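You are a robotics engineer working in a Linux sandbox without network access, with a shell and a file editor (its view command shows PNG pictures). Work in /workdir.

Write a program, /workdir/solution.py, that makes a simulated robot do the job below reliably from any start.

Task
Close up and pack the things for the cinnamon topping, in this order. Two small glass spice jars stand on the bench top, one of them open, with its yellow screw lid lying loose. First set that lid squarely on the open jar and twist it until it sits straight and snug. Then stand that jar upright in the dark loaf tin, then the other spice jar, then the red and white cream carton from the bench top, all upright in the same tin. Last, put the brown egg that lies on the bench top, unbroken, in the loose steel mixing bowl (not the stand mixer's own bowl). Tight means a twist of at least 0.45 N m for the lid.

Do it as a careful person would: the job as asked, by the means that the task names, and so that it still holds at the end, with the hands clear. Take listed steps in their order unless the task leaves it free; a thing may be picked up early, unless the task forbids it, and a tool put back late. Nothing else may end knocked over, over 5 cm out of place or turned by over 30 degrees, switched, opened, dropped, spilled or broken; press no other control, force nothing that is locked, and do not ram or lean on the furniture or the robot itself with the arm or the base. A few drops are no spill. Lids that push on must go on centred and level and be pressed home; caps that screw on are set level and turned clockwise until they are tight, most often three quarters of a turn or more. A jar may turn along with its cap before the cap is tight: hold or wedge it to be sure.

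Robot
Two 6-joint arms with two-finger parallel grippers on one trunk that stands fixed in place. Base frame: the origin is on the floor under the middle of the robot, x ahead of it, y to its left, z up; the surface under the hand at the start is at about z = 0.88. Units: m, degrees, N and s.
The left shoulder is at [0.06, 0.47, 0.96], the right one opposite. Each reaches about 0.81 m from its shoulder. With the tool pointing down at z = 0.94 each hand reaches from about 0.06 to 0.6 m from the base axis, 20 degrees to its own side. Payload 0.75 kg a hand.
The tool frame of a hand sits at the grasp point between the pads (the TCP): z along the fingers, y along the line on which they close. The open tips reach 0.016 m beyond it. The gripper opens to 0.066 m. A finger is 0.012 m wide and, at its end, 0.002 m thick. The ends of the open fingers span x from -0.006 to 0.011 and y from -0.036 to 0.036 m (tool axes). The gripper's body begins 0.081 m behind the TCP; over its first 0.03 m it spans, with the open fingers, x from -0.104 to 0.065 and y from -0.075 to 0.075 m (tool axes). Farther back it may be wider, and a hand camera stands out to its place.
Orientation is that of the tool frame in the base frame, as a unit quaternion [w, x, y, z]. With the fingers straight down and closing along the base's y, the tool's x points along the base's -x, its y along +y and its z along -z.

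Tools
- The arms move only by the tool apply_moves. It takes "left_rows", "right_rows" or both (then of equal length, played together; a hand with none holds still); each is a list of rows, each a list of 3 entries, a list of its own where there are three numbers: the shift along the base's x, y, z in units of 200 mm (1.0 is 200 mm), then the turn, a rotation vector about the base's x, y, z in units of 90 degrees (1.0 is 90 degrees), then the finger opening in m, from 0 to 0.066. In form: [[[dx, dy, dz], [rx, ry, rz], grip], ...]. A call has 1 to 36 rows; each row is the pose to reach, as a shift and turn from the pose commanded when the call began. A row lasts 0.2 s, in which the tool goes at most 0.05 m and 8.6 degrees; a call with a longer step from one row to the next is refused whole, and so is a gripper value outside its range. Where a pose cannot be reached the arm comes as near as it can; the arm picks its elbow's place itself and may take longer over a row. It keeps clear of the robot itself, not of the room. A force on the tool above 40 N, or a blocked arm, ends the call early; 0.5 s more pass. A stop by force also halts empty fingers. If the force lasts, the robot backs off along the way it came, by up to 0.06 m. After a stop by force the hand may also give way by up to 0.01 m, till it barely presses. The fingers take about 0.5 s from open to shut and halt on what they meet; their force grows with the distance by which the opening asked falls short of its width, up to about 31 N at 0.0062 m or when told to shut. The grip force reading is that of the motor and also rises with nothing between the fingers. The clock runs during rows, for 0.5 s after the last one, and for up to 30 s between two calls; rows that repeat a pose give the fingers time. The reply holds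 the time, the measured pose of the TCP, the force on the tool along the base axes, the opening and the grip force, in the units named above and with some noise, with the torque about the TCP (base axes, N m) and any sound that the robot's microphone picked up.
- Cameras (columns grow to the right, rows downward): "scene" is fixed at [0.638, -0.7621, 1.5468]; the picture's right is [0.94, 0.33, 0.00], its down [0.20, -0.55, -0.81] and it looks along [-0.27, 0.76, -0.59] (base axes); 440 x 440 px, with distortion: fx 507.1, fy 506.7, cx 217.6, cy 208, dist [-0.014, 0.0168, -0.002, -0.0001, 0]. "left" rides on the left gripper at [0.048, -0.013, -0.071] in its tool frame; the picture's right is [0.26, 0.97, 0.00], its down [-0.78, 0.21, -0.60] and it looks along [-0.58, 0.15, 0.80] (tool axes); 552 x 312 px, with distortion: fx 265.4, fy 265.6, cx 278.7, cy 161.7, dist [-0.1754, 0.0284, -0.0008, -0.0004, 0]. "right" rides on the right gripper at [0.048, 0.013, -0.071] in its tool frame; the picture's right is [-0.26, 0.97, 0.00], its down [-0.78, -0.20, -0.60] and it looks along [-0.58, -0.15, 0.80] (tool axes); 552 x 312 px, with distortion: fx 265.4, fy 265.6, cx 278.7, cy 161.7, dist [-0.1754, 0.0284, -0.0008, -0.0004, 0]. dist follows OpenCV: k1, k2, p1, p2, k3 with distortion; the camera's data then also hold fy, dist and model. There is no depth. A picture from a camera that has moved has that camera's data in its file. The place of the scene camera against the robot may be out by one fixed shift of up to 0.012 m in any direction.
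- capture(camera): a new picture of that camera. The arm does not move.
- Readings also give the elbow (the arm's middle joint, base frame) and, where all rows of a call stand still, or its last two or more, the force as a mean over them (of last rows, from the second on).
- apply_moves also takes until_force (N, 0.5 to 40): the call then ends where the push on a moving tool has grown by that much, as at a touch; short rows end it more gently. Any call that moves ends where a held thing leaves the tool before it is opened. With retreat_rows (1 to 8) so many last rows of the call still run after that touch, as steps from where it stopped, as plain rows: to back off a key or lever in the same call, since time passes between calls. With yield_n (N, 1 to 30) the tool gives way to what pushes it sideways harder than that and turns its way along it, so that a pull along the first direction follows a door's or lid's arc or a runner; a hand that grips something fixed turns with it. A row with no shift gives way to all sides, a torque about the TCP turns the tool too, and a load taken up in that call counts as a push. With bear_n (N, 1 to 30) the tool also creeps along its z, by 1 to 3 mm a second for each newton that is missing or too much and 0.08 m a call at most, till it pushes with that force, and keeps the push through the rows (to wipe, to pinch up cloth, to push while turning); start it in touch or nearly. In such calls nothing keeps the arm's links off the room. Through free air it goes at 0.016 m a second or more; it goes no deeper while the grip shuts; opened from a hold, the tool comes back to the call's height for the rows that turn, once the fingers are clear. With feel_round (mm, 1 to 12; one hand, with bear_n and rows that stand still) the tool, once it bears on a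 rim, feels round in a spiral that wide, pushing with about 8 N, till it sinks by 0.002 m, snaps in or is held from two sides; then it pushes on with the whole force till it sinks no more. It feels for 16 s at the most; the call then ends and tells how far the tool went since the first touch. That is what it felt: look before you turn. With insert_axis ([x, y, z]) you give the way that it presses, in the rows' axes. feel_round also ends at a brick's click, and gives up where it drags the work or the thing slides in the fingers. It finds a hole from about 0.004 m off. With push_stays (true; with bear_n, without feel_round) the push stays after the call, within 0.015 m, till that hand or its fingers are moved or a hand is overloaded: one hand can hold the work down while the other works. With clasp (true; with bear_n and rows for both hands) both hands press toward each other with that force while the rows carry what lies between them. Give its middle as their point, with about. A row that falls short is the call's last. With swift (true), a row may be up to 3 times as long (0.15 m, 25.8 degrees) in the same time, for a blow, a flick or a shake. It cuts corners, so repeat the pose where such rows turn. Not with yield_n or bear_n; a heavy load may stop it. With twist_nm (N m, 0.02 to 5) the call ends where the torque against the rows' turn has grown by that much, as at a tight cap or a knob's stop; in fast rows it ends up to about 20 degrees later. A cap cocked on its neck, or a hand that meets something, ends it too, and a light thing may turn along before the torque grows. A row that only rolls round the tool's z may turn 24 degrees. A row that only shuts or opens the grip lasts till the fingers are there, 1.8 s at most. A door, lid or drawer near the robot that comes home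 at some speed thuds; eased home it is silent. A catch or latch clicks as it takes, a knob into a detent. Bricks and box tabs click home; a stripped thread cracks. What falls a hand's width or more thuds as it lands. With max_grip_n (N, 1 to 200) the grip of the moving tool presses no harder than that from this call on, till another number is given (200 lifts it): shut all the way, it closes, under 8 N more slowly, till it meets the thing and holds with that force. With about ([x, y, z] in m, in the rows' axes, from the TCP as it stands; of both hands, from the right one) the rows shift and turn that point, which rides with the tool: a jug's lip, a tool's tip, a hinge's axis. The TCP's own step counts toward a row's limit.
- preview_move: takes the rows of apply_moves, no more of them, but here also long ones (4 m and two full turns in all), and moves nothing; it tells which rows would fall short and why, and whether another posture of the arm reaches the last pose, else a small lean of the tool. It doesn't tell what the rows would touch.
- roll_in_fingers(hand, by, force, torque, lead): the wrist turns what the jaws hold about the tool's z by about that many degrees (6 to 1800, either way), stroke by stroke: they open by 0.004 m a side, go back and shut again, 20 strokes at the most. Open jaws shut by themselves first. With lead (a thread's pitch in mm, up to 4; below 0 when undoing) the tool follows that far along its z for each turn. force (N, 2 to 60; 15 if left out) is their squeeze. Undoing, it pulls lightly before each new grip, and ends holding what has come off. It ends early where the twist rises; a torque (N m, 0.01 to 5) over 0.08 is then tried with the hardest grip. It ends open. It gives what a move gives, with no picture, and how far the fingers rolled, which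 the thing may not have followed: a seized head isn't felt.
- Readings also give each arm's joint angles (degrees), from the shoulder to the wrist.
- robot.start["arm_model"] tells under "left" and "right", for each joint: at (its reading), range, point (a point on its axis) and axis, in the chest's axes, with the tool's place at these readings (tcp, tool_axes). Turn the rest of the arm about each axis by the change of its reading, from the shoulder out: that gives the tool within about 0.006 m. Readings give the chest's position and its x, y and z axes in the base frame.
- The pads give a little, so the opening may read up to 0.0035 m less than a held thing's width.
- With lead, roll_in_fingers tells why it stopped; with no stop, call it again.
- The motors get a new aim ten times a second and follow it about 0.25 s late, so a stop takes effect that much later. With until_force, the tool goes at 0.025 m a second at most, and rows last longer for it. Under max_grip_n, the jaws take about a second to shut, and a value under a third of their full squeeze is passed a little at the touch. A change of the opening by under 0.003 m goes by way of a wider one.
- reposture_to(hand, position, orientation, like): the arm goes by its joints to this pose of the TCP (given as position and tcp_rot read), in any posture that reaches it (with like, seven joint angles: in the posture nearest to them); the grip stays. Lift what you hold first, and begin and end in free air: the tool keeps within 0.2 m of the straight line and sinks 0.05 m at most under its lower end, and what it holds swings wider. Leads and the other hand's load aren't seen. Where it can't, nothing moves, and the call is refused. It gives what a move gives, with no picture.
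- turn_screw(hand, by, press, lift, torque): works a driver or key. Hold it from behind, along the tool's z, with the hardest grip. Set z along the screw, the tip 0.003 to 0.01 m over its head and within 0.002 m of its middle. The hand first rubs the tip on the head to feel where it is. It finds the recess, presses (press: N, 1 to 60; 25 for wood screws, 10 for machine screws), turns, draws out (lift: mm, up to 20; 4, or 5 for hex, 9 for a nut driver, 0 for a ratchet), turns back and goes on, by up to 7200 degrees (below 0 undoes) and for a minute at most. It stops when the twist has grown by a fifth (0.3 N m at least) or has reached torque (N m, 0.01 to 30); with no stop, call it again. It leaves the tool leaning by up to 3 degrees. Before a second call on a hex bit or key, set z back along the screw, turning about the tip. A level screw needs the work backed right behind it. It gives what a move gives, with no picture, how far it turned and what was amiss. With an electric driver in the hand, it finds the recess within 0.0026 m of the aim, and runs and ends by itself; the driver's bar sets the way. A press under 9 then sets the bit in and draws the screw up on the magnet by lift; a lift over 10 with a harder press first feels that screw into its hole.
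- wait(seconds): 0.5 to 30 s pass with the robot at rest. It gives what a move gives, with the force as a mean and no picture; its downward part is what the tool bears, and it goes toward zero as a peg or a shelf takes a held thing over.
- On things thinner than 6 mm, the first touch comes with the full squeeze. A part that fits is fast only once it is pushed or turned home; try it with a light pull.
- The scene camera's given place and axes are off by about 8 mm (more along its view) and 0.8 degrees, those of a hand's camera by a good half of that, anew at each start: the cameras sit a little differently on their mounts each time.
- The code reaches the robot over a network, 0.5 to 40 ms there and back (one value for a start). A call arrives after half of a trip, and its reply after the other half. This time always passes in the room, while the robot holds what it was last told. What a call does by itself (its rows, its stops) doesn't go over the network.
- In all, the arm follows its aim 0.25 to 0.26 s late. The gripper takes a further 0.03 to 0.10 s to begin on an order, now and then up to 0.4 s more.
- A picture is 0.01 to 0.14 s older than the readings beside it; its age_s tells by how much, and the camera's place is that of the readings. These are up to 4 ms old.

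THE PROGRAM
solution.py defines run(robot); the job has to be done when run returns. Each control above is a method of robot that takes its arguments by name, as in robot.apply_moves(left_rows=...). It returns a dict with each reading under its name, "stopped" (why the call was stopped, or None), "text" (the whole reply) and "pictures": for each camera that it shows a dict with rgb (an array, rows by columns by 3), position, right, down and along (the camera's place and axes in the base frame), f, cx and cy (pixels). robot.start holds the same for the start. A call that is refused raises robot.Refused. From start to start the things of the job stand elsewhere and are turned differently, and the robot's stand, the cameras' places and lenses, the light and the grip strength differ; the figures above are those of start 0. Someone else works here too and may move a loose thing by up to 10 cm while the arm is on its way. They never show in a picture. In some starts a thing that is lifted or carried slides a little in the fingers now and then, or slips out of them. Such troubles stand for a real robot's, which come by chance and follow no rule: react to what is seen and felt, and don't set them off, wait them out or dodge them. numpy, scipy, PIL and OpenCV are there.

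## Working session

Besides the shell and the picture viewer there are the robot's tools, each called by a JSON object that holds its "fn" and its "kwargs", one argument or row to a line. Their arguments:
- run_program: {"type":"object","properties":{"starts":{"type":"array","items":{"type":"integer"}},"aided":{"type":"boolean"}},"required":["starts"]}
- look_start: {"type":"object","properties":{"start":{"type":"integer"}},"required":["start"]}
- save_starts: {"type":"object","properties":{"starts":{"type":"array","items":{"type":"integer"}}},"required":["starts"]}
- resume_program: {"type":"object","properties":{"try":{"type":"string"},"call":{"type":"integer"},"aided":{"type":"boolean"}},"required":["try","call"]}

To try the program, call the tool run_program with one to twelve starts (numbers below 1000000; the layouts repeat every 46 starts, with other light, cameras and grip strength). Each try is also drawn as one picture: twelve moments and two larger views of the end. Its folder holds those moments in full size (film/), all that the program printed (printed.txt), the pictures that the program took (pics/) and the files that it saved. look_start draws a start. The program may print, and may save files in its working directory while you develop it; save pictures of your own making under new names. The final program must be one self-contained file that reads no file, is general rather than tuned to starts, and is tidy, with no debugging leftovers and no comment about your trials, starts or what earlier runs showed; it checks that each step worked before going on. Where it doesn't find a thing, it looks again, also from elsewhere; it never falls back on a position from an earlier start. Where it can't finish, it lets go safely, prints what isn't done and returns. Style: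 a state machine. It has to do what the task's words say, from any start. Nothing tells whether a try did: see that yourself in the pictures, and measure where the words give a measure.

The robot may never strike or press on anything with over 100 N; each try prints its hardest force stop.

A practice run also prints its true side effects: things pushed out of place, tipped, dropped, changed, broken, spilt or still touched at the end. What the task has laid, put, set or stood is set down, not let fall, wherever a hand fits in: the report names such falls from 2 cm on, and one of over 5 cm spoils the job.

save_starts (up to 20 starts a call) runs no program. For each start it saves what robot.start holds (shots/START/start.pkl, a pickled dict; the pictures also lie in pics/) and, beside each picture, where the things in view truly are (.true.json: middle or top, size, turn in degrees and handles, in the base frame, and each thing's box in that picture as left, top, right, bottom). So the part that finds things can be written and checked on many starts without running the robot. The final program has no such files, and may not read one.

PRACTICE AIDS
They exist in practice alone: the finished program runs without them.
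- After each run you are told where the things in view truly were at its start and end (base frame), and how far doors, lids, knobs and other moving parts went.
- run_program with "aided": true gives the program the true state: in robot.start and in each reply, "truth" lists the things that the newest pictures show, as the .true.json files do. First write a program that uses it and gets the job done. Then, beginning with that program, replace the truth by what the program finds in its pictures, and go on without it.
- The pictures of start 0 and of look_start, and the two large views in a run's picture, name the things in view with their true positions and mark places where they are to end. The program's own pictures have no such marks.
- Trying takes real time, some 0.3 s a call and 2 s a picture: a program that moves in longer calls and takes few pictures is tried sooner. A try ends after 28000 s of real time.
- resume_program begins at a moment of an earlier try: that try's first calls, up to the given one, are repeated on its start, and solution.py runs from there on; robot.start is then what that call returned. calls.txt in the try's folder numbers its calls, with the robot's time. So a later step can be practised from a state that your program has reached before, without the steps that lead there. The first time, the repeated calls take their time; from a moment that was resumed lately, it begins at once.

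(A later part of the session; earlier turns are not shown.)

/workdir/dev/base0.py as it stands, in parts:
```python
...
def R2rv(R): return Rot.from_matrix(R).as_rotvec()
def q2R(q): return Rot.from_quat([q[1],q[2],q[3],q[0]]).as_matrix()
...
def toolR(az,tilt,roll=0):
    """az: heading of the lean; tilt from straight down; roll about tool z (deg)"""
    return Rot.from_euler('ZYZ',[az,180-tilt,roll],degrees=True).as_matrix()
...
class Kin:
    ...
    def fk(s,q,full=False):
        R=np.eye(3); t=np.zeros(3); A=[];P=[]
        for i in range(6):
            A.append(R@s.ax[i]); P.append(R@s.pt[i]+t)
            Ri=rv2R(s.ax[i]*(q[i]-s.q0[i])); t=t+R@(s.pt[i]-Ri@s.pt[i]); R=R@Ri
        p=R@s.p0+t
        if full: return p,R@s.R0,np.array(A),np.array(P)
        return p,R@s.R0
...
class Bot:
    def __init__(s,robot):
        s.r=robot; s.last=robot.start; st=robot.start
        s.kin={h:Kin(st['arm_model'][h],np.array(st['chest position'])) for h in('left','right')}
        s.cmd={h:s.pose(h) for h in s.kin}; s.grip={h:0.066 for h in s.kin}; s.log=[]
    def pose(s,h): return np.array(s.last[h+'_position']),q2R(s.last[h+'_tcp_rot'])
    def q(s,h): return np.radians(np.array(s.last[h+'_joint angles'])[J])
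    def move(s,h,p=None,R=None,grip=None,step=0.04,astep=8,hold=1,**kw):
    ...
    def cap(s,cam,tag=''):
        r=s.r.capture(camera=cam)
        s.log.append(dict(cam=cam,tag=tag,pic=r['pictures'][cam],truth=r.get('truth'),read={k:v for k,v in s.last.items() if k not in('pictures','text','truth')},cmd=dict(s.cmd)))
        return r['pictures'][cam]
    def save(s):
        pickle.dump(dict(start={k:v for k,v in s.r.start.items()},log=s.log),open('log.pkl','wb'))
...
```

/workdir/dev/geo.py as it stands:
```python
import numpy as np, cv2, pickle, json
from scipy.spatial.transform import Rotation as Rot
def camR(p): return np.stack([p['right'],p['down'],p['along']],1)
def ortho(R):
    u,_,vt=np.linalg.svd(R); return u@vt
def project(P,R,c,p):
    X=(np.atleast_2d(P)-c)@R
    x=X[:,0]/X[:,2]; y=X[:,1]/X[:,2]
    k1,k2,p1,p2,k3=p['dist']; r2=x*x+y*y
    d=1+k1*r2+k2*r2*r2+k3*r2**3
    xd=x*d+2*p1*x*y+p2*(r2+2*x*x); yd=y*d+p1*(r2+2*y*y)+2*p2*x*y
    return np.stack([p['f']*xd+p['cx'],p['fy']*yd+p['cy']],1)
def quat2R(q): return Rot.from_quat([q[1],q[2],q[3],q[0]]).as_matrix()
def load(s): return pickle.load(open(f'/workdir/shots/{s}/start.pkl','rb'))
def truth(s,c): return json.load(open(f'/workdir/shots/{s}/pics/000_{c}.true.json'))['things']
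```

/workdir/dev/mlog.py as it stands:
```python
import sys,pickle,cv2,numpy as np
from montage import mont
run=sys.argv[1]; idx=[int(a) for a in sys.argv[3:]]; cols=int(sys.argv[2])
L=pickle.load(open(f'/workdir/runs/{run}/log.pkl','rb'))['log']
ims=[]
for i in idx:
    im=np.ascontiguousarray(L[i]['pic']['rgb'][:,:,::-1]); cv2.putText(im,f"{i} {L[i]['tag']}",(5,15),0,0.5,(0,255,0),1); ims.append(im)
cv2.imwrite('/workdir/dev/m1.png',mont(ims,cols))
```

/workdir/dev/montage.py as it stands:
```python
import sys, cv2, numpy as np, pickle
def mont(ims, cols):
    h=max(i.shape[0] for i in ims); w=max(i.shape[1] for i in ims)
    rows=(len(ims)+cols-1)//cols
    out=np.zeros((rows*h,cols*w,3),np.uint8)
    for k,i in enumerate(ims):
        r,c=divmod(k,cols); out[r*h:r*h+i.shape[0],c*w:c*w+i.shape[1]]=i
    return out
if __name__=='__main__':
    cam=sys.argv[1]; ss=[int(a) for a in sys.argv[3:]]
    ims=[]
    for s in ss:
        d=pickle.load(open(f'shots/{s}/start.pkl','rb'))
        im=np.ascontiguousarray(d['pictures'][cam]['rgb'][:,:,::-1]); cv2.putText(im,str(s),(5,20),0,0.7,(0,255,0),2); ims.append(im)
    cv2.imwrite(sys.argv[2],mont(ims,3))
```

View /workdir/dev/m1.png

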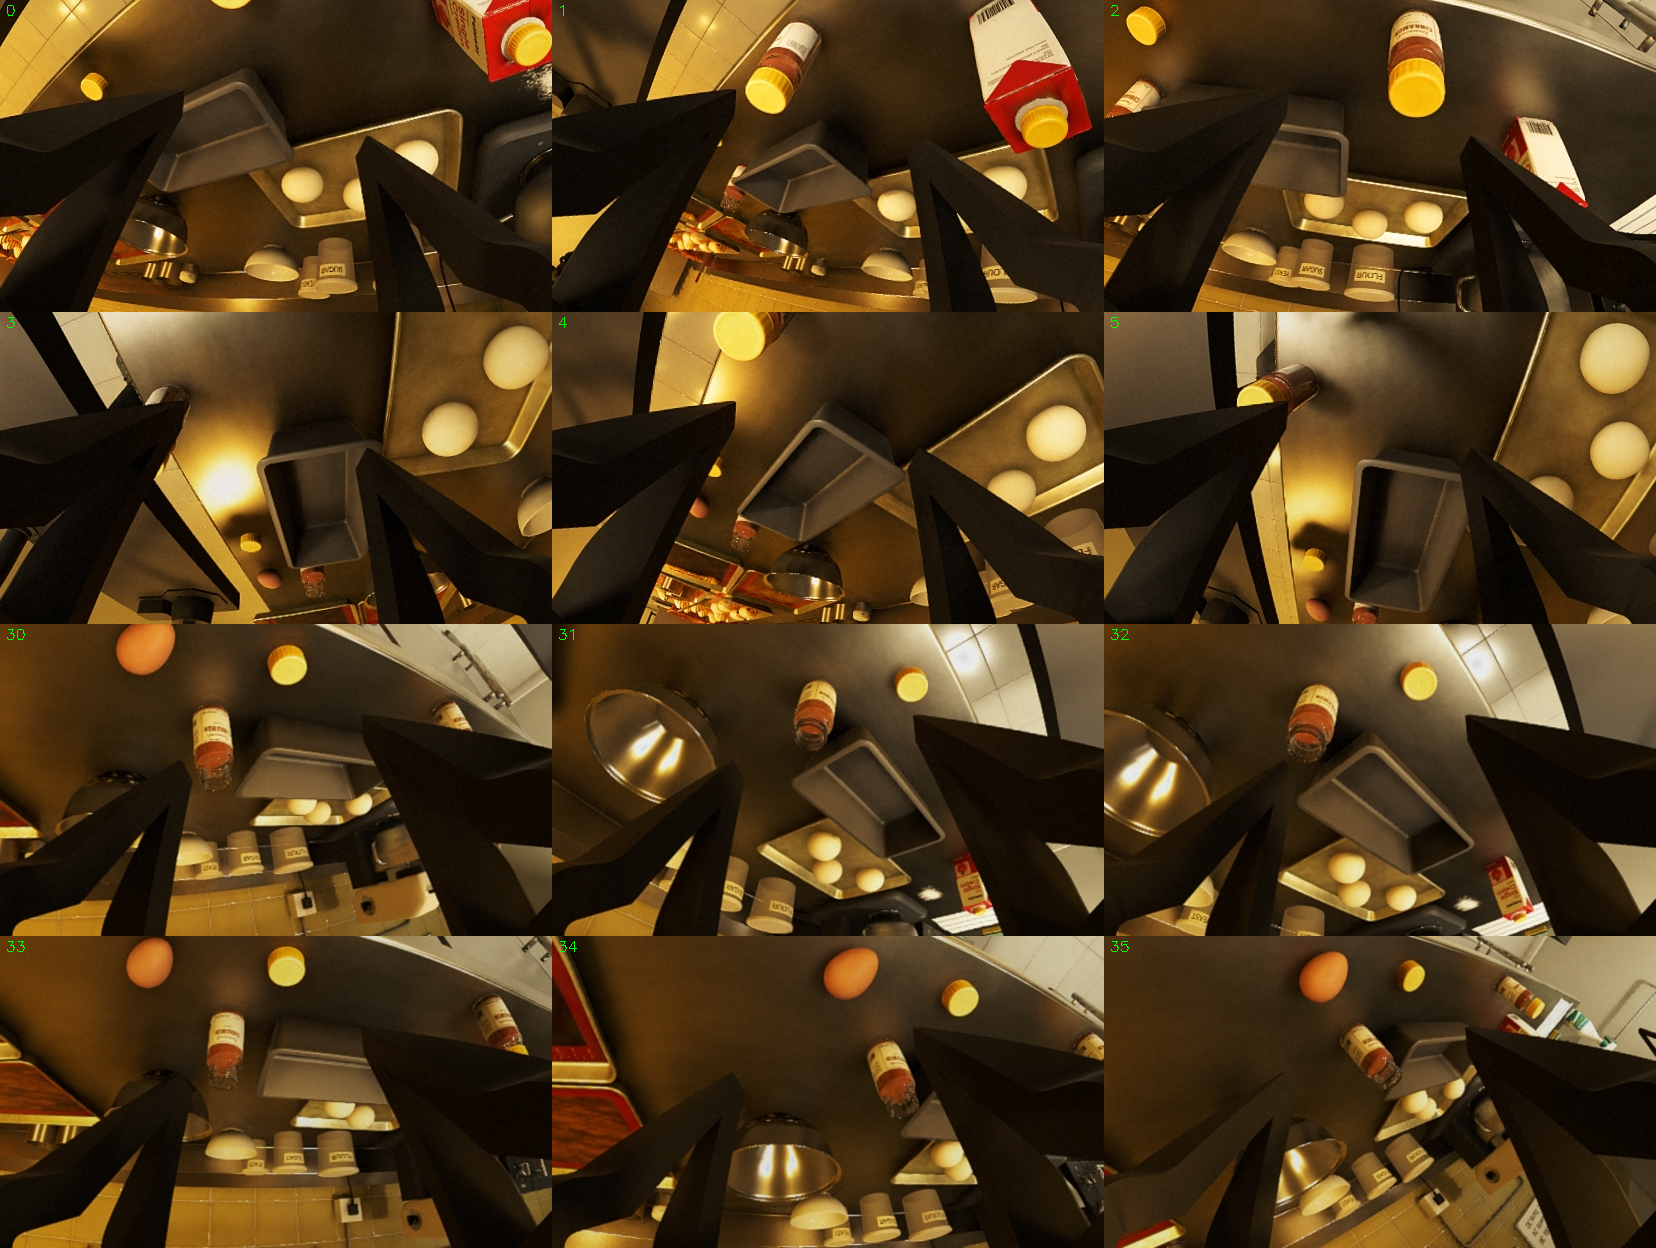

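```bash
cd /workdir/dev; cat > sfm.py <<'E'
import sys,os
from geo import *
from scipy.optimize import least_squares
from scipy.sparse import lil_matrix
np.set_printoptions(precision=2,suppress=True,linewidth=200)
run=sys.argv[1]
D=pickle.load(open(f'../runs/{run}/log.pkl','rb')); L=D['log']
T={}
for e in L:
    for t in e['truth']:
        if 'centre' in t: T[(t['name'],tuple(t['centre']))]=t
def undist(uv,p):
    K=np.array([[p['f'],0,p['cx']],[0,p['fy'],p['cy']],[0,0,1]])
    return cv2.undistortPointsIter(np.array(uv,float).reshape(-1,1,2),K,p['dist'],None,None,(3,50,1e-9)).reshape(-1,2)
masks={}
for h in('left','right'):
    st=np.stack([e['pic']['rgb'].max(2) for e in L if e['cam']==h])
    m=(np.percentile(st,80,axis=0)<52).astype(np.uint8)
    masks[h]=1-cv2.dilate(m,np.ones((9,9)))
sift=cv2.SIFT_create(1500,contrastThreshold=0.02,enable_precise_upscale=True)
F=[]
for e in L:
    g=cv2.cvtColor(e['pic']['rgb'],cv2.COLOR_RGB2GRAY); g=(255*(g/255.)**0.6).astype(np.uint8)
    k,d=sift.detectAndCompute(g,masks[e['cam']])
    uv=np.array([a.pt for a in k]); d=np.sqrt(d/d.sum(1,keepdims=True))
    F.append((uv,undist(uv,e['pic']),d))
Rs=[ortho(camR(e['pic'])) for e in L]; Cs=[e['pic']['position'] for e in L]
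par={}
def find(a):
    while par.setdefault(a,a)!=a: a=par[a]
    return a
n=len(L)
for i in range(n):
    for j in range(i):
        S=F[i][2]@F[j][2].T; a=S.argmax(1); s=np.sort(S,1)
        d1=np.sqrt(np.maximum(2-2*s[:,-1],0)); d2=np.sqrt(2-2*s[:,-2])
        ok=(d1<0.75*d2)&(S.argmax(0)[a]==np.arange(len(a))); ii=np.nonzero(ok)[0]; jj=a[ok]
        if len(ii)<12: continue
        E,inl=cv2.findEssentialMat(F[i][1][ii],F[j][1][jj],np.eye(3),cv2.RANSAC,0.999,0.8/265)
        if inl is None or inl.sum()<12: continue
        for x,y in zip(ii[inl[:,0]>0],jj[inl[:,0]>0]): par[find((i,x))]=find((j,y))
tr={}
for a in list(par): tr.setdefault(find(a),[]).append(a)
obs=[];X=[]
for t in tr.values():
    if len(t)<3 or len({i for i,_ in t})<len(t): continue
    A=np.zeros((3,3));b=np.zeros(3)
    for i,x in t:
        v=Rs[i]@np.r_[F[i][1][x],1]; v/=np.linalg.norm(v); M=np.eye(3)-np.outer(v,v); A+=M;b+=M@Cs[i]
    if np.linalg.eigvalsh(A)[0]<0.01: continue
    P=np.linalg.solve(A,b)
    er=[np.linalg.norm(project(P,Rs[i],Cs[i],L[i]['pic'])[0]-F[i][0][x]) for i,x in t]
    if max(er)>45: continue
    for i,x in t: obs.append((i,len(X),*F[i][0][x]))
    X.append(P)
obs=np.array(obs); X=np.array(X); print(len(X),len(obs))
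# anchors: centroids of lids, egg
anch=[]
for i,e in enumerate(L):
    p=e['pic']; rgb=cv2.GaussianBlur(p['rgb'].astype(np.float32),(0,0),0.6); r,g,b=rgb[...,0],rgb[...,1],rgb[...,2]
    for (nm,c),t in T.items():
        c=np.array(c)
        if nm=='lid' and t['size'][0]>0.03 and c[2]<0.9: m=(g-b>60)&(g>0.6*r)&(r>120)
        elif nm=='lid' and t['size'][0]>0.03: m=(g-b>60)&(g>0.62*r)&(r>120)
        elif nm=='egg': m=(r-g>35)&(r>100)&(g>0.35*r); c=c+[0,0,0.002]
        else: continue
        if (c-Cs[i])@Rs[i][:,2]<0.1: continue
        a=np.linspace(0,2*np.pi,60)
        if nm=='lid': P=np.vstack([c+np.stack([0.0195*np.cos(a),0.0195*np.sin(a),0*a+z],1) for z in(-0.009,0.009)])
        else: continue
        uv=project(P,Rs[i],Cs[i],p)
        if uv.min()<-20 or uv[:,0].max()>570 or uv[:,1].max()>330: continue
        hull=cv2.convexHull(uv.astype(np.float32)); M=cv2.moments(hull); ce=np.array([M['m10'],M['m01']])/M['m00']
        nn,lab,stt,cen=cv2.connectedComponentsWithStats(m.astype(np.uint8))
        for k in range(1,nn):
            x,y,w,h,ar=stt[k]
            if x<2 or y<2 or x+w>550 or y+h>310: continue
            if np.linalg.norm(cen[k]-ce)<35 and 0.82<ar/M['m00']<1.2 and masks[e['cam']][lab==k].all():
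                off=ce-project(c,Rs[i],Cs[i],p)[0]
                anch.append((i,*c,*(cen[k]-off)))
anch=np.array(anch); print('anch',len(anch))
p0=L[0]['pic']
def proj(P,R,C):
    Xc=np.einsum('ni,nij->nj',P-C,R); return project(Xc,np.eye(3),np.zeros(3),p0)
Rs=np.array(Rs);Cs=np.array(Cs)
def unpack(x):
    c=x[:6*n].reshape(n,6); return Rot.from_rotvec(c[:,3:]).as_matrix()@Rs,Cs+c[:,:3],x[6*n:].reshape(-1,3)
x=np.r_[np.zeros(6*n),X.ravel()]
import scipy.sparse as sp, scipy.sparse.linalg as spl
oi=obs[:,0].astype(int);oj=obs[:,1].astype(int);ai=anch[:,0].astype(int)
def res(x):
    R,C,P=unpack(x)
    return np.r_[(proj(P[oj],R[oi],C[oi])-obs[:,2:]).ravel(),(proj(anch[:,1:4],R[ai],C[ai])-anch[:,4:]).ravel(),(x[:6*n].reshape(n,6)/[.02,.02,.02,.1,.1,.1]).ravel()*0.5]
no=2*len(obs);na=2*len(anch)
for it in range(40):
    r=res(x); sc=max(0.5,20*0.8**it)
    e=np.linalg.norm(r[:no+na].reshape(-1,2),axis=1); w=np.r_[np.repeat(1/np.sqrt(1+(e/sc)**2),2),np.ones(6*n)]
    w[no:no+na]=np.repeat(1/np.sqrt(1+(e[no//2:]/(2*sc))**2),2)*1.5
    rows=[];cols=[];vals=[]
    ci=np.r_[np.repeat(oi,2),np.repeat(ai,2),np.repeat(np.arange(n),6)]
    for k in range(6):
        y=x.copy(); y[k:6*n:6]+=1e-6; rows.append(np.arange(len(r)));cols.append(6*ci+k);vals.append((res(y)-r)/1e-6*w)
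    for k in range(3):
        y=x.copy(); y[6*n+k::3]+=1e-6; rows.append(np.arange(no));cols.append(6*n+3*np.repeat(oj,2)+k);vals.append(((res(y)-r)/1e-6*w)[:no])
    Jm=sp.csr_matrix((np.concatenate(vals),(np.concatenate(rows),np.concatenate(cols))),shape=(len(r),len(x)))
    H=(Jm.T@Jm).tocsc(); x=x-spl.spsolve(H+sp.diags(H.diagonal()*1e-5+1),Jm.T@(r*w))
print('med',np.median(e[:no//2]),np.median(e[no//2:]))
R,C,P=unpack(x); cnt=np.bincount(oi[e[:no//2]<1],minlength=n)
pickle.dump((R,C,cnt,P),open(f'pose_{run}.pkl','wb'))
if len(sys.argv)>2:
  for i in range(0,n,2): print(i,cnt[i],(C[i]-Cs[i])*1000,np.degrees(x[6*i+3:6*i+6]),L[i]['read'][L[i]['cam']+'_joint angles'])
E
time python3 sfm.py 004_start3 v; python3 sfm.py 004_start0;  python3 sfm.py 004_start7
```

```text
732 3769
anch 27
med 0.311046718614089 0.16451396982909572
0 58 [ 3.59 -1.74 -4.32] [0.96 1.68 3.13] [32.2, -3.9, 0.0, 84.1, 4.7, 84.9, -12.4]
2 45 [ 6.18  1.62 -7.07] [0.63 0.18 3.38] [56.3, -7.9, 0.0, 97.1, -12.0, 78.8, 47.7]
4 33 [ 2.35 -3.14 -5.13] [1.43 2.07 2.88] [24.2, 1.6, 0.0, 82.4, 13.6, 87.1, -48.0]
6 54 [ 4.76 -1.03 -6.55] [0.65 0.94 3.36] [50.6, -21.8, 0.0, 97.4, -7.8, 84.5, 22.7]
8 60 [ 6.03 -2.16 -6.81] [0.71 0.24 3.58] [68.0, -4.4, 0.0, 80.9, -16.4, 88.4, 48.5]
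10 13 [ 3.14 -0.82 -5.71] [1.57 0.48 3.55] [38.6, 16.6, 0.0, 57.2, 1.4, 107.1, 23.2]
12 19 [ 0.98 -1.31 -6.64] [1.26 1.07 3.2 ] [26.0, 13.2, 0.0, 70.1, 5.7, 91.9, -37.2]
14 59 [ 5.24 -0.88 -5.58] [0.63 0.18 3.62] [53.3, -9.0, 0.0, 90.2, -13.7, 86.5, 50.1]
16 48 [ 2.12 -0.9  -4.61] [0.87 2.02 2.92] [17.6, 1.0, 0.0, 68.2, 11.5, 100.2, -38.9]
18 59 [ 2.83 -1.79 -2.88] [1.25 2.06 3.23] [18.5, -4.1, 0.0, 71.2, 9.2, 107.2, -45.8]
20 28 [ 3.36 -0.98 -4.15] [1.13 1.29 3.45] [25.6, -7.9, 0.0, 88.1, 2.2, 96.0, -9.4]
22 25 [ 5.45 -1.91 -7.01] [0.12 1.78 2.81] [39.1, -50.8, 0.0, 128.8, -1.5, 69.1, 4.3]
24 53 [ 2.38 -2.66 -4.78] [1.54 0.78 3.73] [44.3, 16.1, 0.0, 41.0, 0.6, 119.0, 8.4]
26 25 [ 4.64 -4.52 -6.47] [0.64 3.17 2.06] [18.6, -10.9, 0.0, 105.2, 24.6, 69.0, -53.7]
28 44 [ 2.95 -1.55 -3.42] [1.71 1.11 3.47] [32.7, 3.8, 0.0, 76.4, 1.3, 100.1, -20.1]
30 98 [-3.55  1.52 -4.68] [ 2.38  1.   -2.19] [57.5, -14.5, 0.0, 107.5, -7.7, 58.5, 17.6]
32 83 [-5.85 -0.01 -4.79] [ 1.31  0.06 -2.54] [44.7, 18.1, 0.0, 55.7, 3.1, 101.9, -22.7]
34 62 [-2.98  1.68 -5.92] [ 1.94  0.1  -2.59] [36.1, -9.8, 0.0, 95.6, 0.7, 81.7, 1.5]
36 89 [-2.52  2.21 -6.26] [ 2.35  0.64 -2.12] [65.5, -14.2, 0.0, 89.7, -14.5, 87.3, 41.3]
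38 24 [-0.14  2.52 -4.7 ] [ 2.19  0.4  -2.3 ] [62.5, 11.9, 0.0, 58.9, -12.3, 99.2, 47.0]
40 31 [-0.57 -0.01 -4.57] [ 1.87 -0.04 -2.55] [41.1, 7.2, 0.0, 64.7, -1.4, 106.1, 31.8]
42 55 [-6.58  0.76 -2.73] [ 1.04 -0.1  -2.5 ] [49.1, 33.8, 0.0, 28.5, 2.3, 116.3, -19.7]
44 77 [-4.18  0.63 -4.88] [ 1.76  0.26 -2.44] [46.0, 0.4, 0.0, 71.9, -0.1, 98.7, 5.8]
46 24 [-2.45 -2.51 -3.65] [ 1.55 -0.29 -2.39] [40.8, 30.8, 0.0, 38.6, 4.6, 120.2, 21.2]
48 99 [-3.17  1.94 -2.94] [ 2.28  1.06 -2.16] [57.8, -9.7, 0.0, 102.6, -8.3, 57.6, 18.0]
50 66 [-3.52  2.   -6.53] [ 1.79  0.   -2.53] [39.3, -5.1, 0.0, 89.3, 0.5, 85.5, 3.1]
52 88 [-3.77  0.8  -4.6 ] [ 2.02  0.37 -2.27] [46.6, -2.2, 0.0, 71.5, -2.1, 95.7, 11.0]
54 63 [-2.56  1.83 -4.27] [ 1.93  0.26 -2.63] [43.2, 8.3, 0.0, 77.8, -0.7, 80.7, 6.5]
56 51 [-3.01  2.95 -9.36] [ 2.47  0.85 -2.12] [29.7, -44.2, 0.0, 130.6, 20.3, 58.5, -30.8]
58 62 [-1.97  2.69 -4.95] [ 1.81  0.4  -2.6 ] [52.4, 7.3, 0.0, 73.3, -3.8, 90.6, 25.0]
752 3837
anch 33
med 0.29698262855081553 0.16641392977726044
727 3769
anch 26
med 0.2931807294300313 0.1272451155566305
real	0m27.450s
user	0m37.167s
sys	0m1.475s
```

```bash
cd /workdir/dev; cat > fitm.py <<'E'
import sys
from geo import *
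from base0 import Kin,J,rv2R,R2rv,q2R
np.set_printoptions(precision=2,suppress=True,linewidth=200)
def feats(k,e,h):
    q=np.radians(np.array(e['read'][h+'_joint angles'])[J]); p,R,A,P=k.fk(q,True)
    c=e['pic']['position']; Rt=q2R(e['read'][h+'_tcp_rot'])
    Jm=np.vstack([np.cross(A,c-P).T,A.T])   # 6x6 at camera
    ms=[((P[1]+P[2])/2,0.8,2),((P[2]+P[4])/2,0.9,3),(P[4]+(p-P[4])*0.45,1.0,6)]
    tau=np.zeros(6)
    for pos,m,n in ms:
        for i in range(n): tau[i]+=A[i]@np.cross(pos-P[i],[0,0,-9.81*m])
    # D405 side mass
    pos=p+R@np.array([-0.08,0,-0.1])
    for i in range(6): tau[i]+=A[i]@np.cross(pos-P[i],[0,0,-9.81*0.1])
    pc,Rc=e['cmd'][h]; pm=np.array(e['read'][h+'_position'])
    lag=np.linalg.solve(np.vstack([np.cross(A,p-P).T,A.T]),np.r_[pc-pm,R2rv(Rc@Rt.T)])
    return q,Jm,tau,Rt,lag,p-pm,R2rv(R@Rt.T)
if __name__=='__main__':
  for run in sys.argv[1:]:
    D=pickle.load(open(f'../runs/{run}/log.pkl','rb')); L=D['log']; R,C,cnt,_=pickle.load(open(f'pose_{run}.pkl','rb'))
    for h in('left','right'):
        k=Kin(D['start']['arm_model'][h],np.array(D['start']['chest position']))
        Y=[];F=[];fe=[]
        for i,e in enumerate(L):
            if e['cam']!=h or cnt[i]<20: continue
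            q,Jm,tau,Rt,lag,dp,dr=feats(k,e,h); fe.append(np.r_[dp*1000,np.degrees(dr)])
            Y.append(np.r_[C[i]-e['pic']['position'],R2rv(R[i]@ortho(camR(e['pic'])).T)])
            B=np.zeros((6,6));B[:3,:3]=Rt;B[3:,3:]=Rt
            W=np.eye(6); c=e['pic']['position']-k.pt[0]; W[:3,3:]=np.cross(np.eye(3),c).T
            F.append(dict(off=Jm,mount=B,grav=(Jm*tau)[:,[1,2,3,4]],base=W,sgn=(Jm*np.tanh(tau/0.05))[:,[3,4,5]],lag=Jm*np.tanh(lag/0.002),gain=Jm*q))
        Y=np.array(Y); w=np.array([1000,1000,1000,57.3*4,57.3*4,57.3*4])
        print(run,h,len(Y),'fk err',np.abs(fe).max(0))
        for keys in(['mount'],['mount','base'],['off','mount'],['off','mount','grav'],['off','mount','grav','sgn'],['off','mount','grav','lag'],['off','mount','grav','base'],['off','mount','grav','gain']):
            A=np.array([np.hstack([f[a] for a in keys]) for f in F])*w[None,:,None]; A=A.reshape(-1,A.shape[2]); y=(Y*w).ravel()
            x=np.linalg.solve(A.T@A+np.eye(A.shape[1])*(0.5/0.02)**2,A.T@y); r=(y-A@x).reshape(-1,6)/[1,1,1,4,4,4]
            print('  ',keys,r.std(0))
            if keys==['off','mount','grav']: print('       off',np.degrees(x[:6]),'mount',x[6:9]*1000,np.degrees(x[9:12]),'grav',np.degrees(x[12:]))
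E
python3 fitm.py 004_start0 004_start3 004_start7
```

```text
004_start0 left 29 fk err [0.66 0.63 0.58 0.14 0.15 0.17]
   ['mount'] [1.92 2.99 2.38 0.74 0.7  0.42]
   ['mount', 'base'] [1.74 1.92 3.32 0.55 0.44 0.37]
   ['off', 'mount'] [1.81 1.31 2.23 0.16 0.22 0.2 ]
   ['off', 'mount', 'grav'] [1.81 1.3  2.2  0.18 0.23 0.19]
       off [-0.37 -0.82 -0.71  1.52  0.33  2.42] mount [-6.89 -0.91  3.54] [-0.59 -0.63 -2.5 ] grav [ 0.01  0.27  0.18 -0.11]
   ['off', 'mount', 'grav', 'sgn'] [1.78 1.31 2.21 0.18 0.22 0.19]
   ['off', 'mount', 'grav', 'lag'] [1.8  1.28 2.   0.19 0.23 0.2 ]
   ['off', 'mount', 'grav', 'base'] [1.37 1.38 2.11 0.16 0.17 0.09]
   ['off', 'mount', 'grav', 'gain'] [1.33 1.35 2.04 0.21 0.2  0.22]
004_start0 right 24 fk err [0.4  0.63 0.72 0.12 0.11 0.12]
   ['mount'] [3.04 2.71 2.57 0.28 0.91 0.42]
   ['mount', 'base'] [1.63 1.7  3.16 0.31 0.53 0.34]
   ['off', 'mount'] [1.92 1.52 2.37 0.34 0.22 0.18]
   ['off', 'mount', 'grav'] [1.95 1.57 2.27 0.31 0.24 0.19]
       off [ 0.28 -0.37  1.28 -1.15  0.8  -1.7 ] mount [2.2  3.13 1.18] [ 0.6  -0.64 -1.15] grav [-0.04 -0.07 -0.48  0.31]
   ['off', 'mount', 'grav', 'sgn'] [1.93 1.53 2.26 0.33 0.23 0.19]
   ['off', 'mount', 'grav', 'lag'] [1.9  1.58 2.27 0.3  0.19 0.21]
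   ['off', 'mount', 'grav', 'base'] [1.32 1.53 2.19 0.18 0.16 0.13]
   ['off', 'mount', 'grav', 'gain'] [1.73 1.63 2.18 0.3  0.25 0.19]
004_start3 left 24 fk err [0.45 0.66 0.81 0.14 0.13 0.13]
   ['mount'] [1.23 1.79 2.28 0.52 1.1  0.48]
   ['mount', 'base'] [1.19 1.84 2.84 0.31 0.54 0.37]
   ['off', 'mount'] [1.01 1.85 2.12 0.16 0.19 0.11]
   ['off', 'mount', 'grav'] [1.12 1.79 1.51 0.2  0.19 0.11]
       off [ 0.2   0.89 -4.49 -1.    1.52  1.82] mount [-1.7   1.85  4.94] [ 0.19  0.2  -1.61] grav [-0.02  0.85 -0.86 -1.36]
   ['off', 'mount', 'grav', 'sgn'] [1.12 1.78 1.51 0.2  0.19 0.11]
   ['off', 'mount', 'grav', 'lag'] [1.08 1.8  1.5  0.19 0.19 0.11]
   ['off', 'mount', 'grav', 'base'] [0.67 1.41 0.84 0.11 0.14 0.1 ]
   ['off', 'mount', 'grav', 'gain'] [0.93 1.64 1.06 0.22 0.2  0.13]
004_start3 right 28 fk err [0.42 0.6  0.63 0.11 0.15 0.12]
   ['mount'] [1.88 1.71 1.33 0.36 0.68 0.25]
   ['mount', 'base'] [0.73 0.99 1.59 0.13 0.26 0.16]
   ['off', 'mount'] [1.33 1.43 1.24 0.14 0.15 0.2 ]
   ['off', 'mount', 'grav'] [1.29 1.35 1.19 0.18 0.18 0.19]
       off [-0.48 -1.23  1.69  0.76 -1.23  1.02] mount [0.21 3.71 5.72] [-0.32 -0.03  1.27] grav [ 0.01 -0.08  0.53  0.02]
   ['off', 'mount', 'grav', 'sgn'] [1.29 1.33 1.19 0.18 0.18 0.19]
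   ['off', 'mount', 'grav', 'lag'] [1.23 1.29 1.19 0.17 0.16 0.19]
   ['off', 'mount', 'grav', 'base'] [0.63 0.8  1.26 0.11 0.11 0.08]
   ['off', 'mount', 'grav', 'gain'] [0.98 1.13 1.16 0.15 0.17 0.27]
004_start7 left 27 fk err [0.6  0.46 0.62 0.11 0.12 0.17]
   ['mount'] [1.4  1.85 1.42 0.27 0.86 0.55]
   ['mount', 'base'] [1.3  1.66 2.23 0.2  0.44 0.38]
   ['off', 'mount'] [1.28 1.13 1.03 0.15 0.16 0.17]
   ['off', 'mount', 'grav'] [1.3  1.11 0.97 0.15 0.15 0.18]
       off [ 0.71  0.4  -1.81 -1.71  0.52  0.24] mount [-0.9   0.62 -5.26] [-0.07  0.21 -0.78] grav [ 0.03  0.33 -0.05 -0.28]
   ['off', 'mount', 'grav', 'sgn'] [1.29 1.1  0.96 0.15 0.16 0.18]
   ['off', 'mount', 'grav', 'lag'] [1.25 1.12 0.98 0.15 0.15 0.16]
   ['off', 'mount', 'grav', 'base'] [1.25 1.19 0.93 0.1  0.13 0.14]
   ['off', 'mount', 'grav', 'gain'] [1.19 1.15 0.95 0.12 0.14 0.13]
004_start7 right 26 fk err [0.32 0.63 0.61 0.17 0.16 0.11]
   ['mount'] [1.3  1.1  1.8  0.78 1.4  0.7 ]
   ['mount', 'base'] [1.24 1.78 3.7  0.4  0.83 0.48]
   ['off', 'mount'] [0.87 1.22 1.42 0.09 0.15 0.06]
   ['off', 'mount', 'grav'] [0.91 1.15 1.2  0.09 0.13 0.06]
       off [-1.04 -0.6   0.38  2.68 -0.83 -0.06] mount [-0.85  3.07 -3.12] [ 0.38 -0.16 -0.39] grav [0.09 0.03 0.41 0.4 ]
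   ['off', 'mount', 'grav', 'sgn'] [0.91 1.15 1.2  0.1  0.13 0.07]
   ['off', 'mount', 'grav', 'lag'] [0.92 1.14 1.16 0.1  0.13 0.06]
   ['off', 'mount', 'grav', 'base'] [0.78 0.94 1.02 0.1  0.11 0.07]
   ['off', 'mount', 'grav', 'gain'] [0.82 1.06 1.17 0.11 0.14 0.09]
```

```bash
cd /workdir/dev; cat > fitm2.py <<'E'
from fitm import *
for run in sys.argv[1:]:
    D=pickle.load(open(f'../runs/{run}/log.pkl','rb')); L=D['log']; R,C,cnt,_=pickle.load(open(f'pose_{run}.pkl','rb'))
    Y=[];F=[];H=[]
    for h in('left','right'):
        k=Kin(D['start']['arm_model'][h],np.array(D['start']['chest position']))
        for i,e in enumerate(L):
            if e['cam']!=h or cnt[i]<30: continue
            q,Jm,tau,Rt,lag,dp,dr=feats(k,e,h); c=e['pic']['position']; p=np.array(e['read'][h+'_position'])
            Y.append(np.r_[C[i]-c,R2rv(R[i]@ortho(camR(e['pic'])).T)])
            B=np.zeros((6,6));B[:3,:3]=Rt;B[3:,3:]=Rt
            W=np.zeros((6,7)); W[:6,:6]=np.eye(6); cc=c-[0.35,0.05,0.93]; W[:3,3:6]=np.cross(np.eye(3),cc).T; W[:3,6]=cc
            Jr=Jm.copy(); Jr[:3]=np.cross(Jm[3:].T,c-p).T
            Jp=Jm-Jr
            pp,RR,A,P=k.fk(q,True)
            ln=np.zeros((6,6)); ln[:3,:3]=np.eye(3); ln[:3,3]=P[2]-P[1]; ln[:3,4]=P[4]-P[2]; ln[:3,5]=A[1]*0.3
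            f=dict(off=Jm,rot=Jr,pos=Jp[:,:5],mount=B,grav=(Jm*tau)[:,[1,2,3,4]],gravp=(Jp*tau)[:,[1,2,4]],gravr=(Jr*tau)[:,[1,2,3,4]],lag=Jm*np.tanh(lag/0.002),gain=Jm*q,ln=ln,sin=np.hstack([Jm*np.sin(q),Jm*np.cos(q)]),tr=ln[:,:3])
            f={a:np.hstack([v*(h=='left'),v*(h=='right')]) for a,v in f.items()}; f['g']=W
            F.append(f)
    Y=np.array(Y); w=np.array([1000,1000,1000,57.3*4,57.3*4,57.3*4]); print(run,len(Y))
    for keys in(['off'],['off','grav'],['rot'],['rot','tr'],['rot','pos'],['rot','pos','gravp'],['rot','pos','gravp','gravr'],['off','ln'],['off','ln','grav'],['off','sin'],['off','gain','grav'],['off','lag','grav']):
        keys=['g','mount']+keys
        A=np.array([np.hstack([f[a] for a in keys]) for f in F])*w[None,:,None]; A=A.reshape(-1,A.shape[2]); y=(Y*w).ravel()
        x=np.linalg.solve(A.T@A+np.eye(A.shape[1])*(0.5/0.03)**2,A.T@y); r=(y-A@x).reshape(-1,6)/[1,1,1,4,4,4]
        print('  ',keys[2:],r.std(0))
        if keys[2:] in(['rot','pos'],['off','grav']):
            print('       g',x[:3]*1000,np.degrees(x[3:6]),x[6]*100,'mount',x[7:10]*1000,np.degrees(x[10:13]),x[13:16]*1000,np.degrees(x[16:19]));print('       ',np.degrees(x[19:31]),np.degrees(x[31:]))
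E
python3 fitm2.py 004_start0 004_start3 004_start7
```

```text
004_start0 46
   ['off'] [0.65 0.79 0.82 0.09 0.1  0.06]
   ['off', 'grav'] [0.66 0.78 0.79 0.09 0.1  0.07]
       g [ 6.17  0.53 -0.56] [-0.07 -1.59 -0.07] 0.32786009546963674 mount [-8.12 -1.67  2.71] [-0.18 -0.25 -2.71] [-0.58  2.69 -0.76] [ 0.06 -0.07 -1.35]
        [-0.68 -0.19 -0.75  2.32  1.36  2.23  0.13 -0.39  1.25 -0.65  1.63 -1.49] [ 0.01  0.11  0.03 -0.14 -0.01 -0.13  0.14  0.32]
   ['rot'] [2.03 1.73 1.31 0.1  0.13 0.12]
   ['rot', 'tr'] [1.42 1.27 1.4  0.1  0.11 0.09]
   ['rot', 'pos'] [0.63 0.7  0.76 0.08 0.09 0.06]
       g [ 5.89 -0.46 -0.85] [-0.09 -1.76 -0.12] 0.14933455529633832 mount [-7.89 -1.33  1.81] [-0.15 -0.21 -2.7 ] [-0.81  2.12 -1.01] [-0.01  0.02 -1.59]
        [-0.74 -0.06 -0.06  2.4   1.19  2.24 -0.03  0.05  0.05 -0.52  1.87 -1.42] [-0.59  0.1  -0.55  1.82  1.75  0.44 -0.76  1.   -1.27  0.93]
   ['rot', 'pos', 'gravp'] [0.66 0.66 0.66 0.08 0.09 0.06]
   ['rot', 'pos', 'gravp', 'gravr'] [0.62 0.63 0.66 0.07 0.08 0.06]
   ['off', 'ln'] [0.6  0.62 0.81 0.1  0.1  0.06]
   ['off', 'ln', 'grav'] [0.6  0.61 0.74 0.1  0.12 0.06]
   ['off', 'sin'] [0.63 0.7  0.78 0.09 0.1  0.07]
   ['off', 'gain', 'grav'] [0.63 0.73 0.77 0.08 0.12 0.07]
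   ['off', 'lag', 'grav'] [0.67 0.74 0.78 0.07 0.09 0.08]
004_start3 41
   ['off'] [0.53 0.88 1.02 0.08 0.11 0.07]
   ['off', 'grav'] [0.52 0.87 0.98 0.09 0.1  0.07]
       g [ 5.04 -5.34 -3.9 ] [ 0.29 -0.48 -0.44] 0.0998875144665653 mount [1.01 1.32 1.74] [ 0.37  0.14 -1.75] [-1.42  4.15  1.41] [-0.27  0.31  1.35]
        [-0.31  0.09 -0.3  -0.68  1.69  1.76  0.3  -0.26 -1.07  0.81 -0.46  1.28] [ 0.    0.06 -0.48 -0.38 -0.01  0.25 -0.05 -0.71]
   ['rot'] [1.04 1.07 1.4  0.09 0.11 0.07]
   ['rot', 'tr'] [0.72 1.05 1.32 0.08 0.11 0.07]
   ['rot', 'pos'] [0.54 0.8  0.93 0.08 0.09 0.06]
       g [ 5.56 -6.   -1.69] [ 0.29 -0.62 -0.49] 0.2782114936918601 mount [0.71 1.89 3.42] [ 0.51  0.09 -1.52] [-1.39  4.06  4.05] [-0.32  0.31  1.17]
        [-0.77  0.08  0.08 -0.63  1.67  1.61  0.22 -0.15 -0.15  0.9  -0.44  1.36] [ 0.03  0.06  0.22 -1.31  1.67  0.37 -0.76  0.79  0.86 -1.59]
   ['rot', 'pos', 'gravp'] [0.52 0.73 0.91 0.08 0.09 0.06]
   ['rot', 'pos', 'gravp', 'gravr'] [0.51 0.72 0.9  0.08 0.08 0.06]
   ['off', 'ln'] [0.59 0.75 0.97 0.08 0.1  0.06]
   ['off', 'ln', 'grav'] [0.59 0.75 0.96 0.09 0.09 0.06]
   ['off', 'sin'] [0.52 0.8  0.95 0.09 0.09 0.08]
   ['off', 'gain', 'grav'] [0.52 0.79 0.93 0.1  0.08 0.07]
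   ['off', 'lag', 'grav'] [0.48 0.81 0.93 0.08 0.09 0.08]
004_start7 45
   ['off'] [0.84 0.73 0.89 0.08 0.12 0.09]
   ['off', 'grav'] [0.81 0.73 0.89 0.08 0.11 0.08]
       g [-3.08 -1.74  3.71] [-0.08 -0.29  0.02] 0.3395281414227332 mount [-1.3   2.34 -3.7 ] [ 0.14  0.25 -0.53] [-1.94  2.54 -0.64] [ 0.29 -0.1  -0.46]
        [ 0.24  0.93 -1.25 -1.59  0.27  0.04 -1.13  0.32 -0.7   2.86 -1.08  0.  ] [-0.01  0.23 -0.   -0.26  0.05  0.21  0.23  0.1 ]
   ['rot'] [1.13 1.19 1.64 0.07 0.14 0.08]
   ['rot', 'tr'] [1.   0.92 1.52 0.07 0.13 0.06]
   ['rot', 'pos'] [0.84 0.7  0.87 0.08 0.11 0.06]
       g [-1.86 -1.54  3.15] [-0.1  -0.4   0.02] 0.4095812819031361 mount [-1.18  2.32 -3.32] [ 0.19  0.29 -0.27] [-2.04  2.43 -2.84] [ 0.25 -0.04 -0.58]
        [ 0.16  0.53  0.53 -1.54 -0.04  0.22 -1.24  0.24  0.24  2.95 -0.67  0.01] [ 0.48  0.73 -0.09 -1.9   0.11 -0.92  0.97  0.12  2.59 -0.5 ]
   ['rot', 'pos', 'gravp'] [0.79 0.67 0.87 0.07 0.11 0.06]
   ['rot', 'pos', 'gravp', 'gravr'] [0.78 0.66 0.87 0.07 0.09 0.06]
   ['off', 'ln'] [0.78 0.68 0.86 0.07 0.11 0.07]
   ['off', 'ln', 'grav'] [0.79 0.68 0.84 0.07 0.1  0.07]
   ['off', 'sin'] [0.72 0.72 0.81 0.07 0.1  0.07]
   ['off', 'gain', 'grav'] [0.75 0.73 0.84 0.06 0.1  0.06]
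   ['off', 'lag', 'grav'] [0.82 0.68 0.84 0.07 0.11 0.08]
```

```bash
cd /workdir; cat > dev/exp/shape.py <<'E'
def aim(tgt,R,dist,ang=0.5):
    v=R@np.array([-np.sin(ang),0,np.cos(ang)]); return np.array(tgt)-v*dist-R@np.array([0.048,0,-0.071])
def run(robot):
    b=Bot(robot)
    b.move('left',[0.25,0.3,1.17],toolR(0,10))
    b.move('right',[0.2,-0.03,1.08],toolR(0,0))
    G=[0.2,-0.03,1.15]
    b.move('left',[0.22,0.3,1.12],toolR(-60,30))
    R=toolR(-92,55); b.move('left',aim(G,R,0.3),R,hold=2)
    for az in(0,30,60,90,135,180):
        b.move('right',None,toolR(az,0),hold=2); b.cap('left','grip')
    b.move('right',None,toolR(90,0),grip=0.04,hold=4); b.cap('left','grip')
    b.move('right',None,toolR(0,0),grip=0.04,hold=4); b.cap('left','grip')
    b.move('left',[0.25,0.3,1.12],toolR(0,10))
    b.move('right',[0.3,-0.25,1.1],toolR(20,10),grip=0.066)
    C=[0.435,0.357,0.97]
    for az,t,d in((-38,10,0.17),(-38,45,0.19),(0,20,0.19),(30,30,0.2),(-70,30,0.2)):
        R=toolR(az,t); p=aim(C,R,d,0.4); p[2]=max(p[2],1.05); b.move('left',p,R,hold=2); b.cap('left','carton')
    C=[0.661,-0.28,0.93]
    for az,t,d in((17,30,0.22),(17,45,0.25),(40,45,0.3),(0,20,0.25)):
        R=toolR(az,t); p=aim(C,R,d,0.45); p[2]=max(p[2],1.03); b.move('right',p,R,hold=2); b.cap('right','bowl')
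    C=[0.4,-0.166,0.96]
    for az,t,d in((40,0,0.14),(40,30,0.14),(30,55,0.17)):
        R=toolR(az,t); p=aim(C,R,d,0.45); b.move('right',p+[0,0,0.05],R);b.move('right',p,R,hold=2); b.cap('right','jar')
    b.move('right',p+[0,0,0.1],toolR(40,10))
    C=[0.31,-0.12,0.89]
    for az,t,d in((50,0,0.14),(50,15,0.13)):
        R=toolR(az,t); p=aim(C,R,d,0.45); b.move('right',[p[0],p[1],1.05],R);b.move('right',p,R,hold=2); b.cap('right','lid')
    b.save()
E
cat dev/base0.py dev/exp/shape.py > solution.py
```

```text
(no output)
```

{"fn": "run_program", "kwargs": {
  "starts": [0],
  "aided": true
}}

```text
start 0: the program ran to its end; ended at 66 s after 56 calls; force stops 0; side effects: none; picture: runs/005_start0/film.png
truly, at the start (base frame, m): spice jar middle [0.4, -0.166, 0.93], turned 113.0 degrees; tin top [0.416, 0.02, 0.884], turned 93.0 degrees; spice jar middle [0.299, 0.19, 0.93], turned 9.0 degrees; single cream carton middle [0.435, 0.357, 0.946], turned -38.0 degrees; egg middle [0.285, -0.323, 0.899], turned 34.0 degrees; bowl top [0.661, -0.28, 0.884], turned -158.0 degrees; lid middle [0.435, 0.357, 1.011], turned -38.0 degrees; lid middle [0.31, -0.12, 0.889], turned -90.0 degrees; loaf tin middle [0.416, 0.02, 0.915], turned 93.0 degrees; lid middle [0.299, 0.19, 0.974], turned 9.0 degrees; stand mixer beater middle [0.7, 0.49, 1.011], turned to 0.0 degrees (shut 0.0, open 180.0); mixer bowl middle [0.7, 0.472, 0.996], turned -90.0 degrees; microwave power dial middle [0.646, 0.741, 1.074], turned to 180.0 degrees (shut 0.0, open 180.0)
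truly, at the end (base frame, m): spice jar middle [0.4, -0.166, 0.93], turned 113.0 degrees; tin top [0.416, 0.02, 0.884], turned 93.0 degrees; spice jar middle [0.299, 0.19, 0.93], turned 9.0 degrees; single cream carton middle [0.435, 0.357, 0.946], turned -38.0 degrees; egg middle [0.285, -0.323, 0.899], turned 34.0 degrees; bowl top [0.661, -0.28, 0.884], turned -158.0 degrees; lid middle [0.31, -0.12, 0.889], turned -90.0 degrees; lid middle [0.435, 0.357, 1.011], turned -38.0 degrees; loaf tin middle [0.416, 0.02, 0.915], turned 93.0 degrees; lid middle [0.299, 0.19, 0.974], turned 9.0 degrees; stand mixer beater middle [0.7, 0.49, 1.011], turned to 0.0 degrees (shut 0.0, open 180.0); mixer bowl middle [0.7, 0.472, 0.996], turned -90.0 degrees; raw bun middle [0.62, 0.265, 0.905]; steel mixing bowl middle [0.661, -0.28, 0.927], turned -158.0 degrees; raw bun middle [0.616, 0.08, 0.902]; small baking tray middle [0.645, 0.17, 0.893], turned -92.0 degrees
truly, parts that move: stand mixer beater turns from 0 (shut) to 180 (open) degrees: 0 at the start, 0 to 0 on the way, 0 at the end; microwave power dial turns from 0 (shut) to 180 (open) degrees: 180 at the start, 180 to 180 on the way, 180 at the end; top steel cabinet drawer slides from 0 (shut) to 475 (open) mm: 0 at the start, 0 to 0 on the way, 0 at the end; stand mixer head turns from 0 (shut) to 50 (open) degrees: -0 at the start, -0 to -0 on the way, -0 at the end; microwave timer dial turns from 0 (shut) to 300 (open) degrees: 0 at the start, 0 to 0 on the way, 0 at the end
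```

```bash
cd /workdir/dev; cat > v1.py <<'E'
from geo import *
from montage import mont
L=pickle.load(open('../runs/005_start0/log.pkl','rb'))['log']
ims=[]
for i in [0,1,3,4,5,6]:
    im=L[i]['pic']['rgb'][::-1,::-1,::-1]; im=(255*(im/255.)**0.55).astype(np.uint8)[0:260,150:420]
    ims.append(cv2.resize(im,None,fx=2,fy=2,interpolation=cv2.INTER_CUBIC))
cv2.imwrite('m2.png',mont(ims,3))
E
python3 v1.py; python3 mlog.py 005_start0 3 8 9 10 11 12 13 14 15 17 18 19 21
```

```text
(no output)
```

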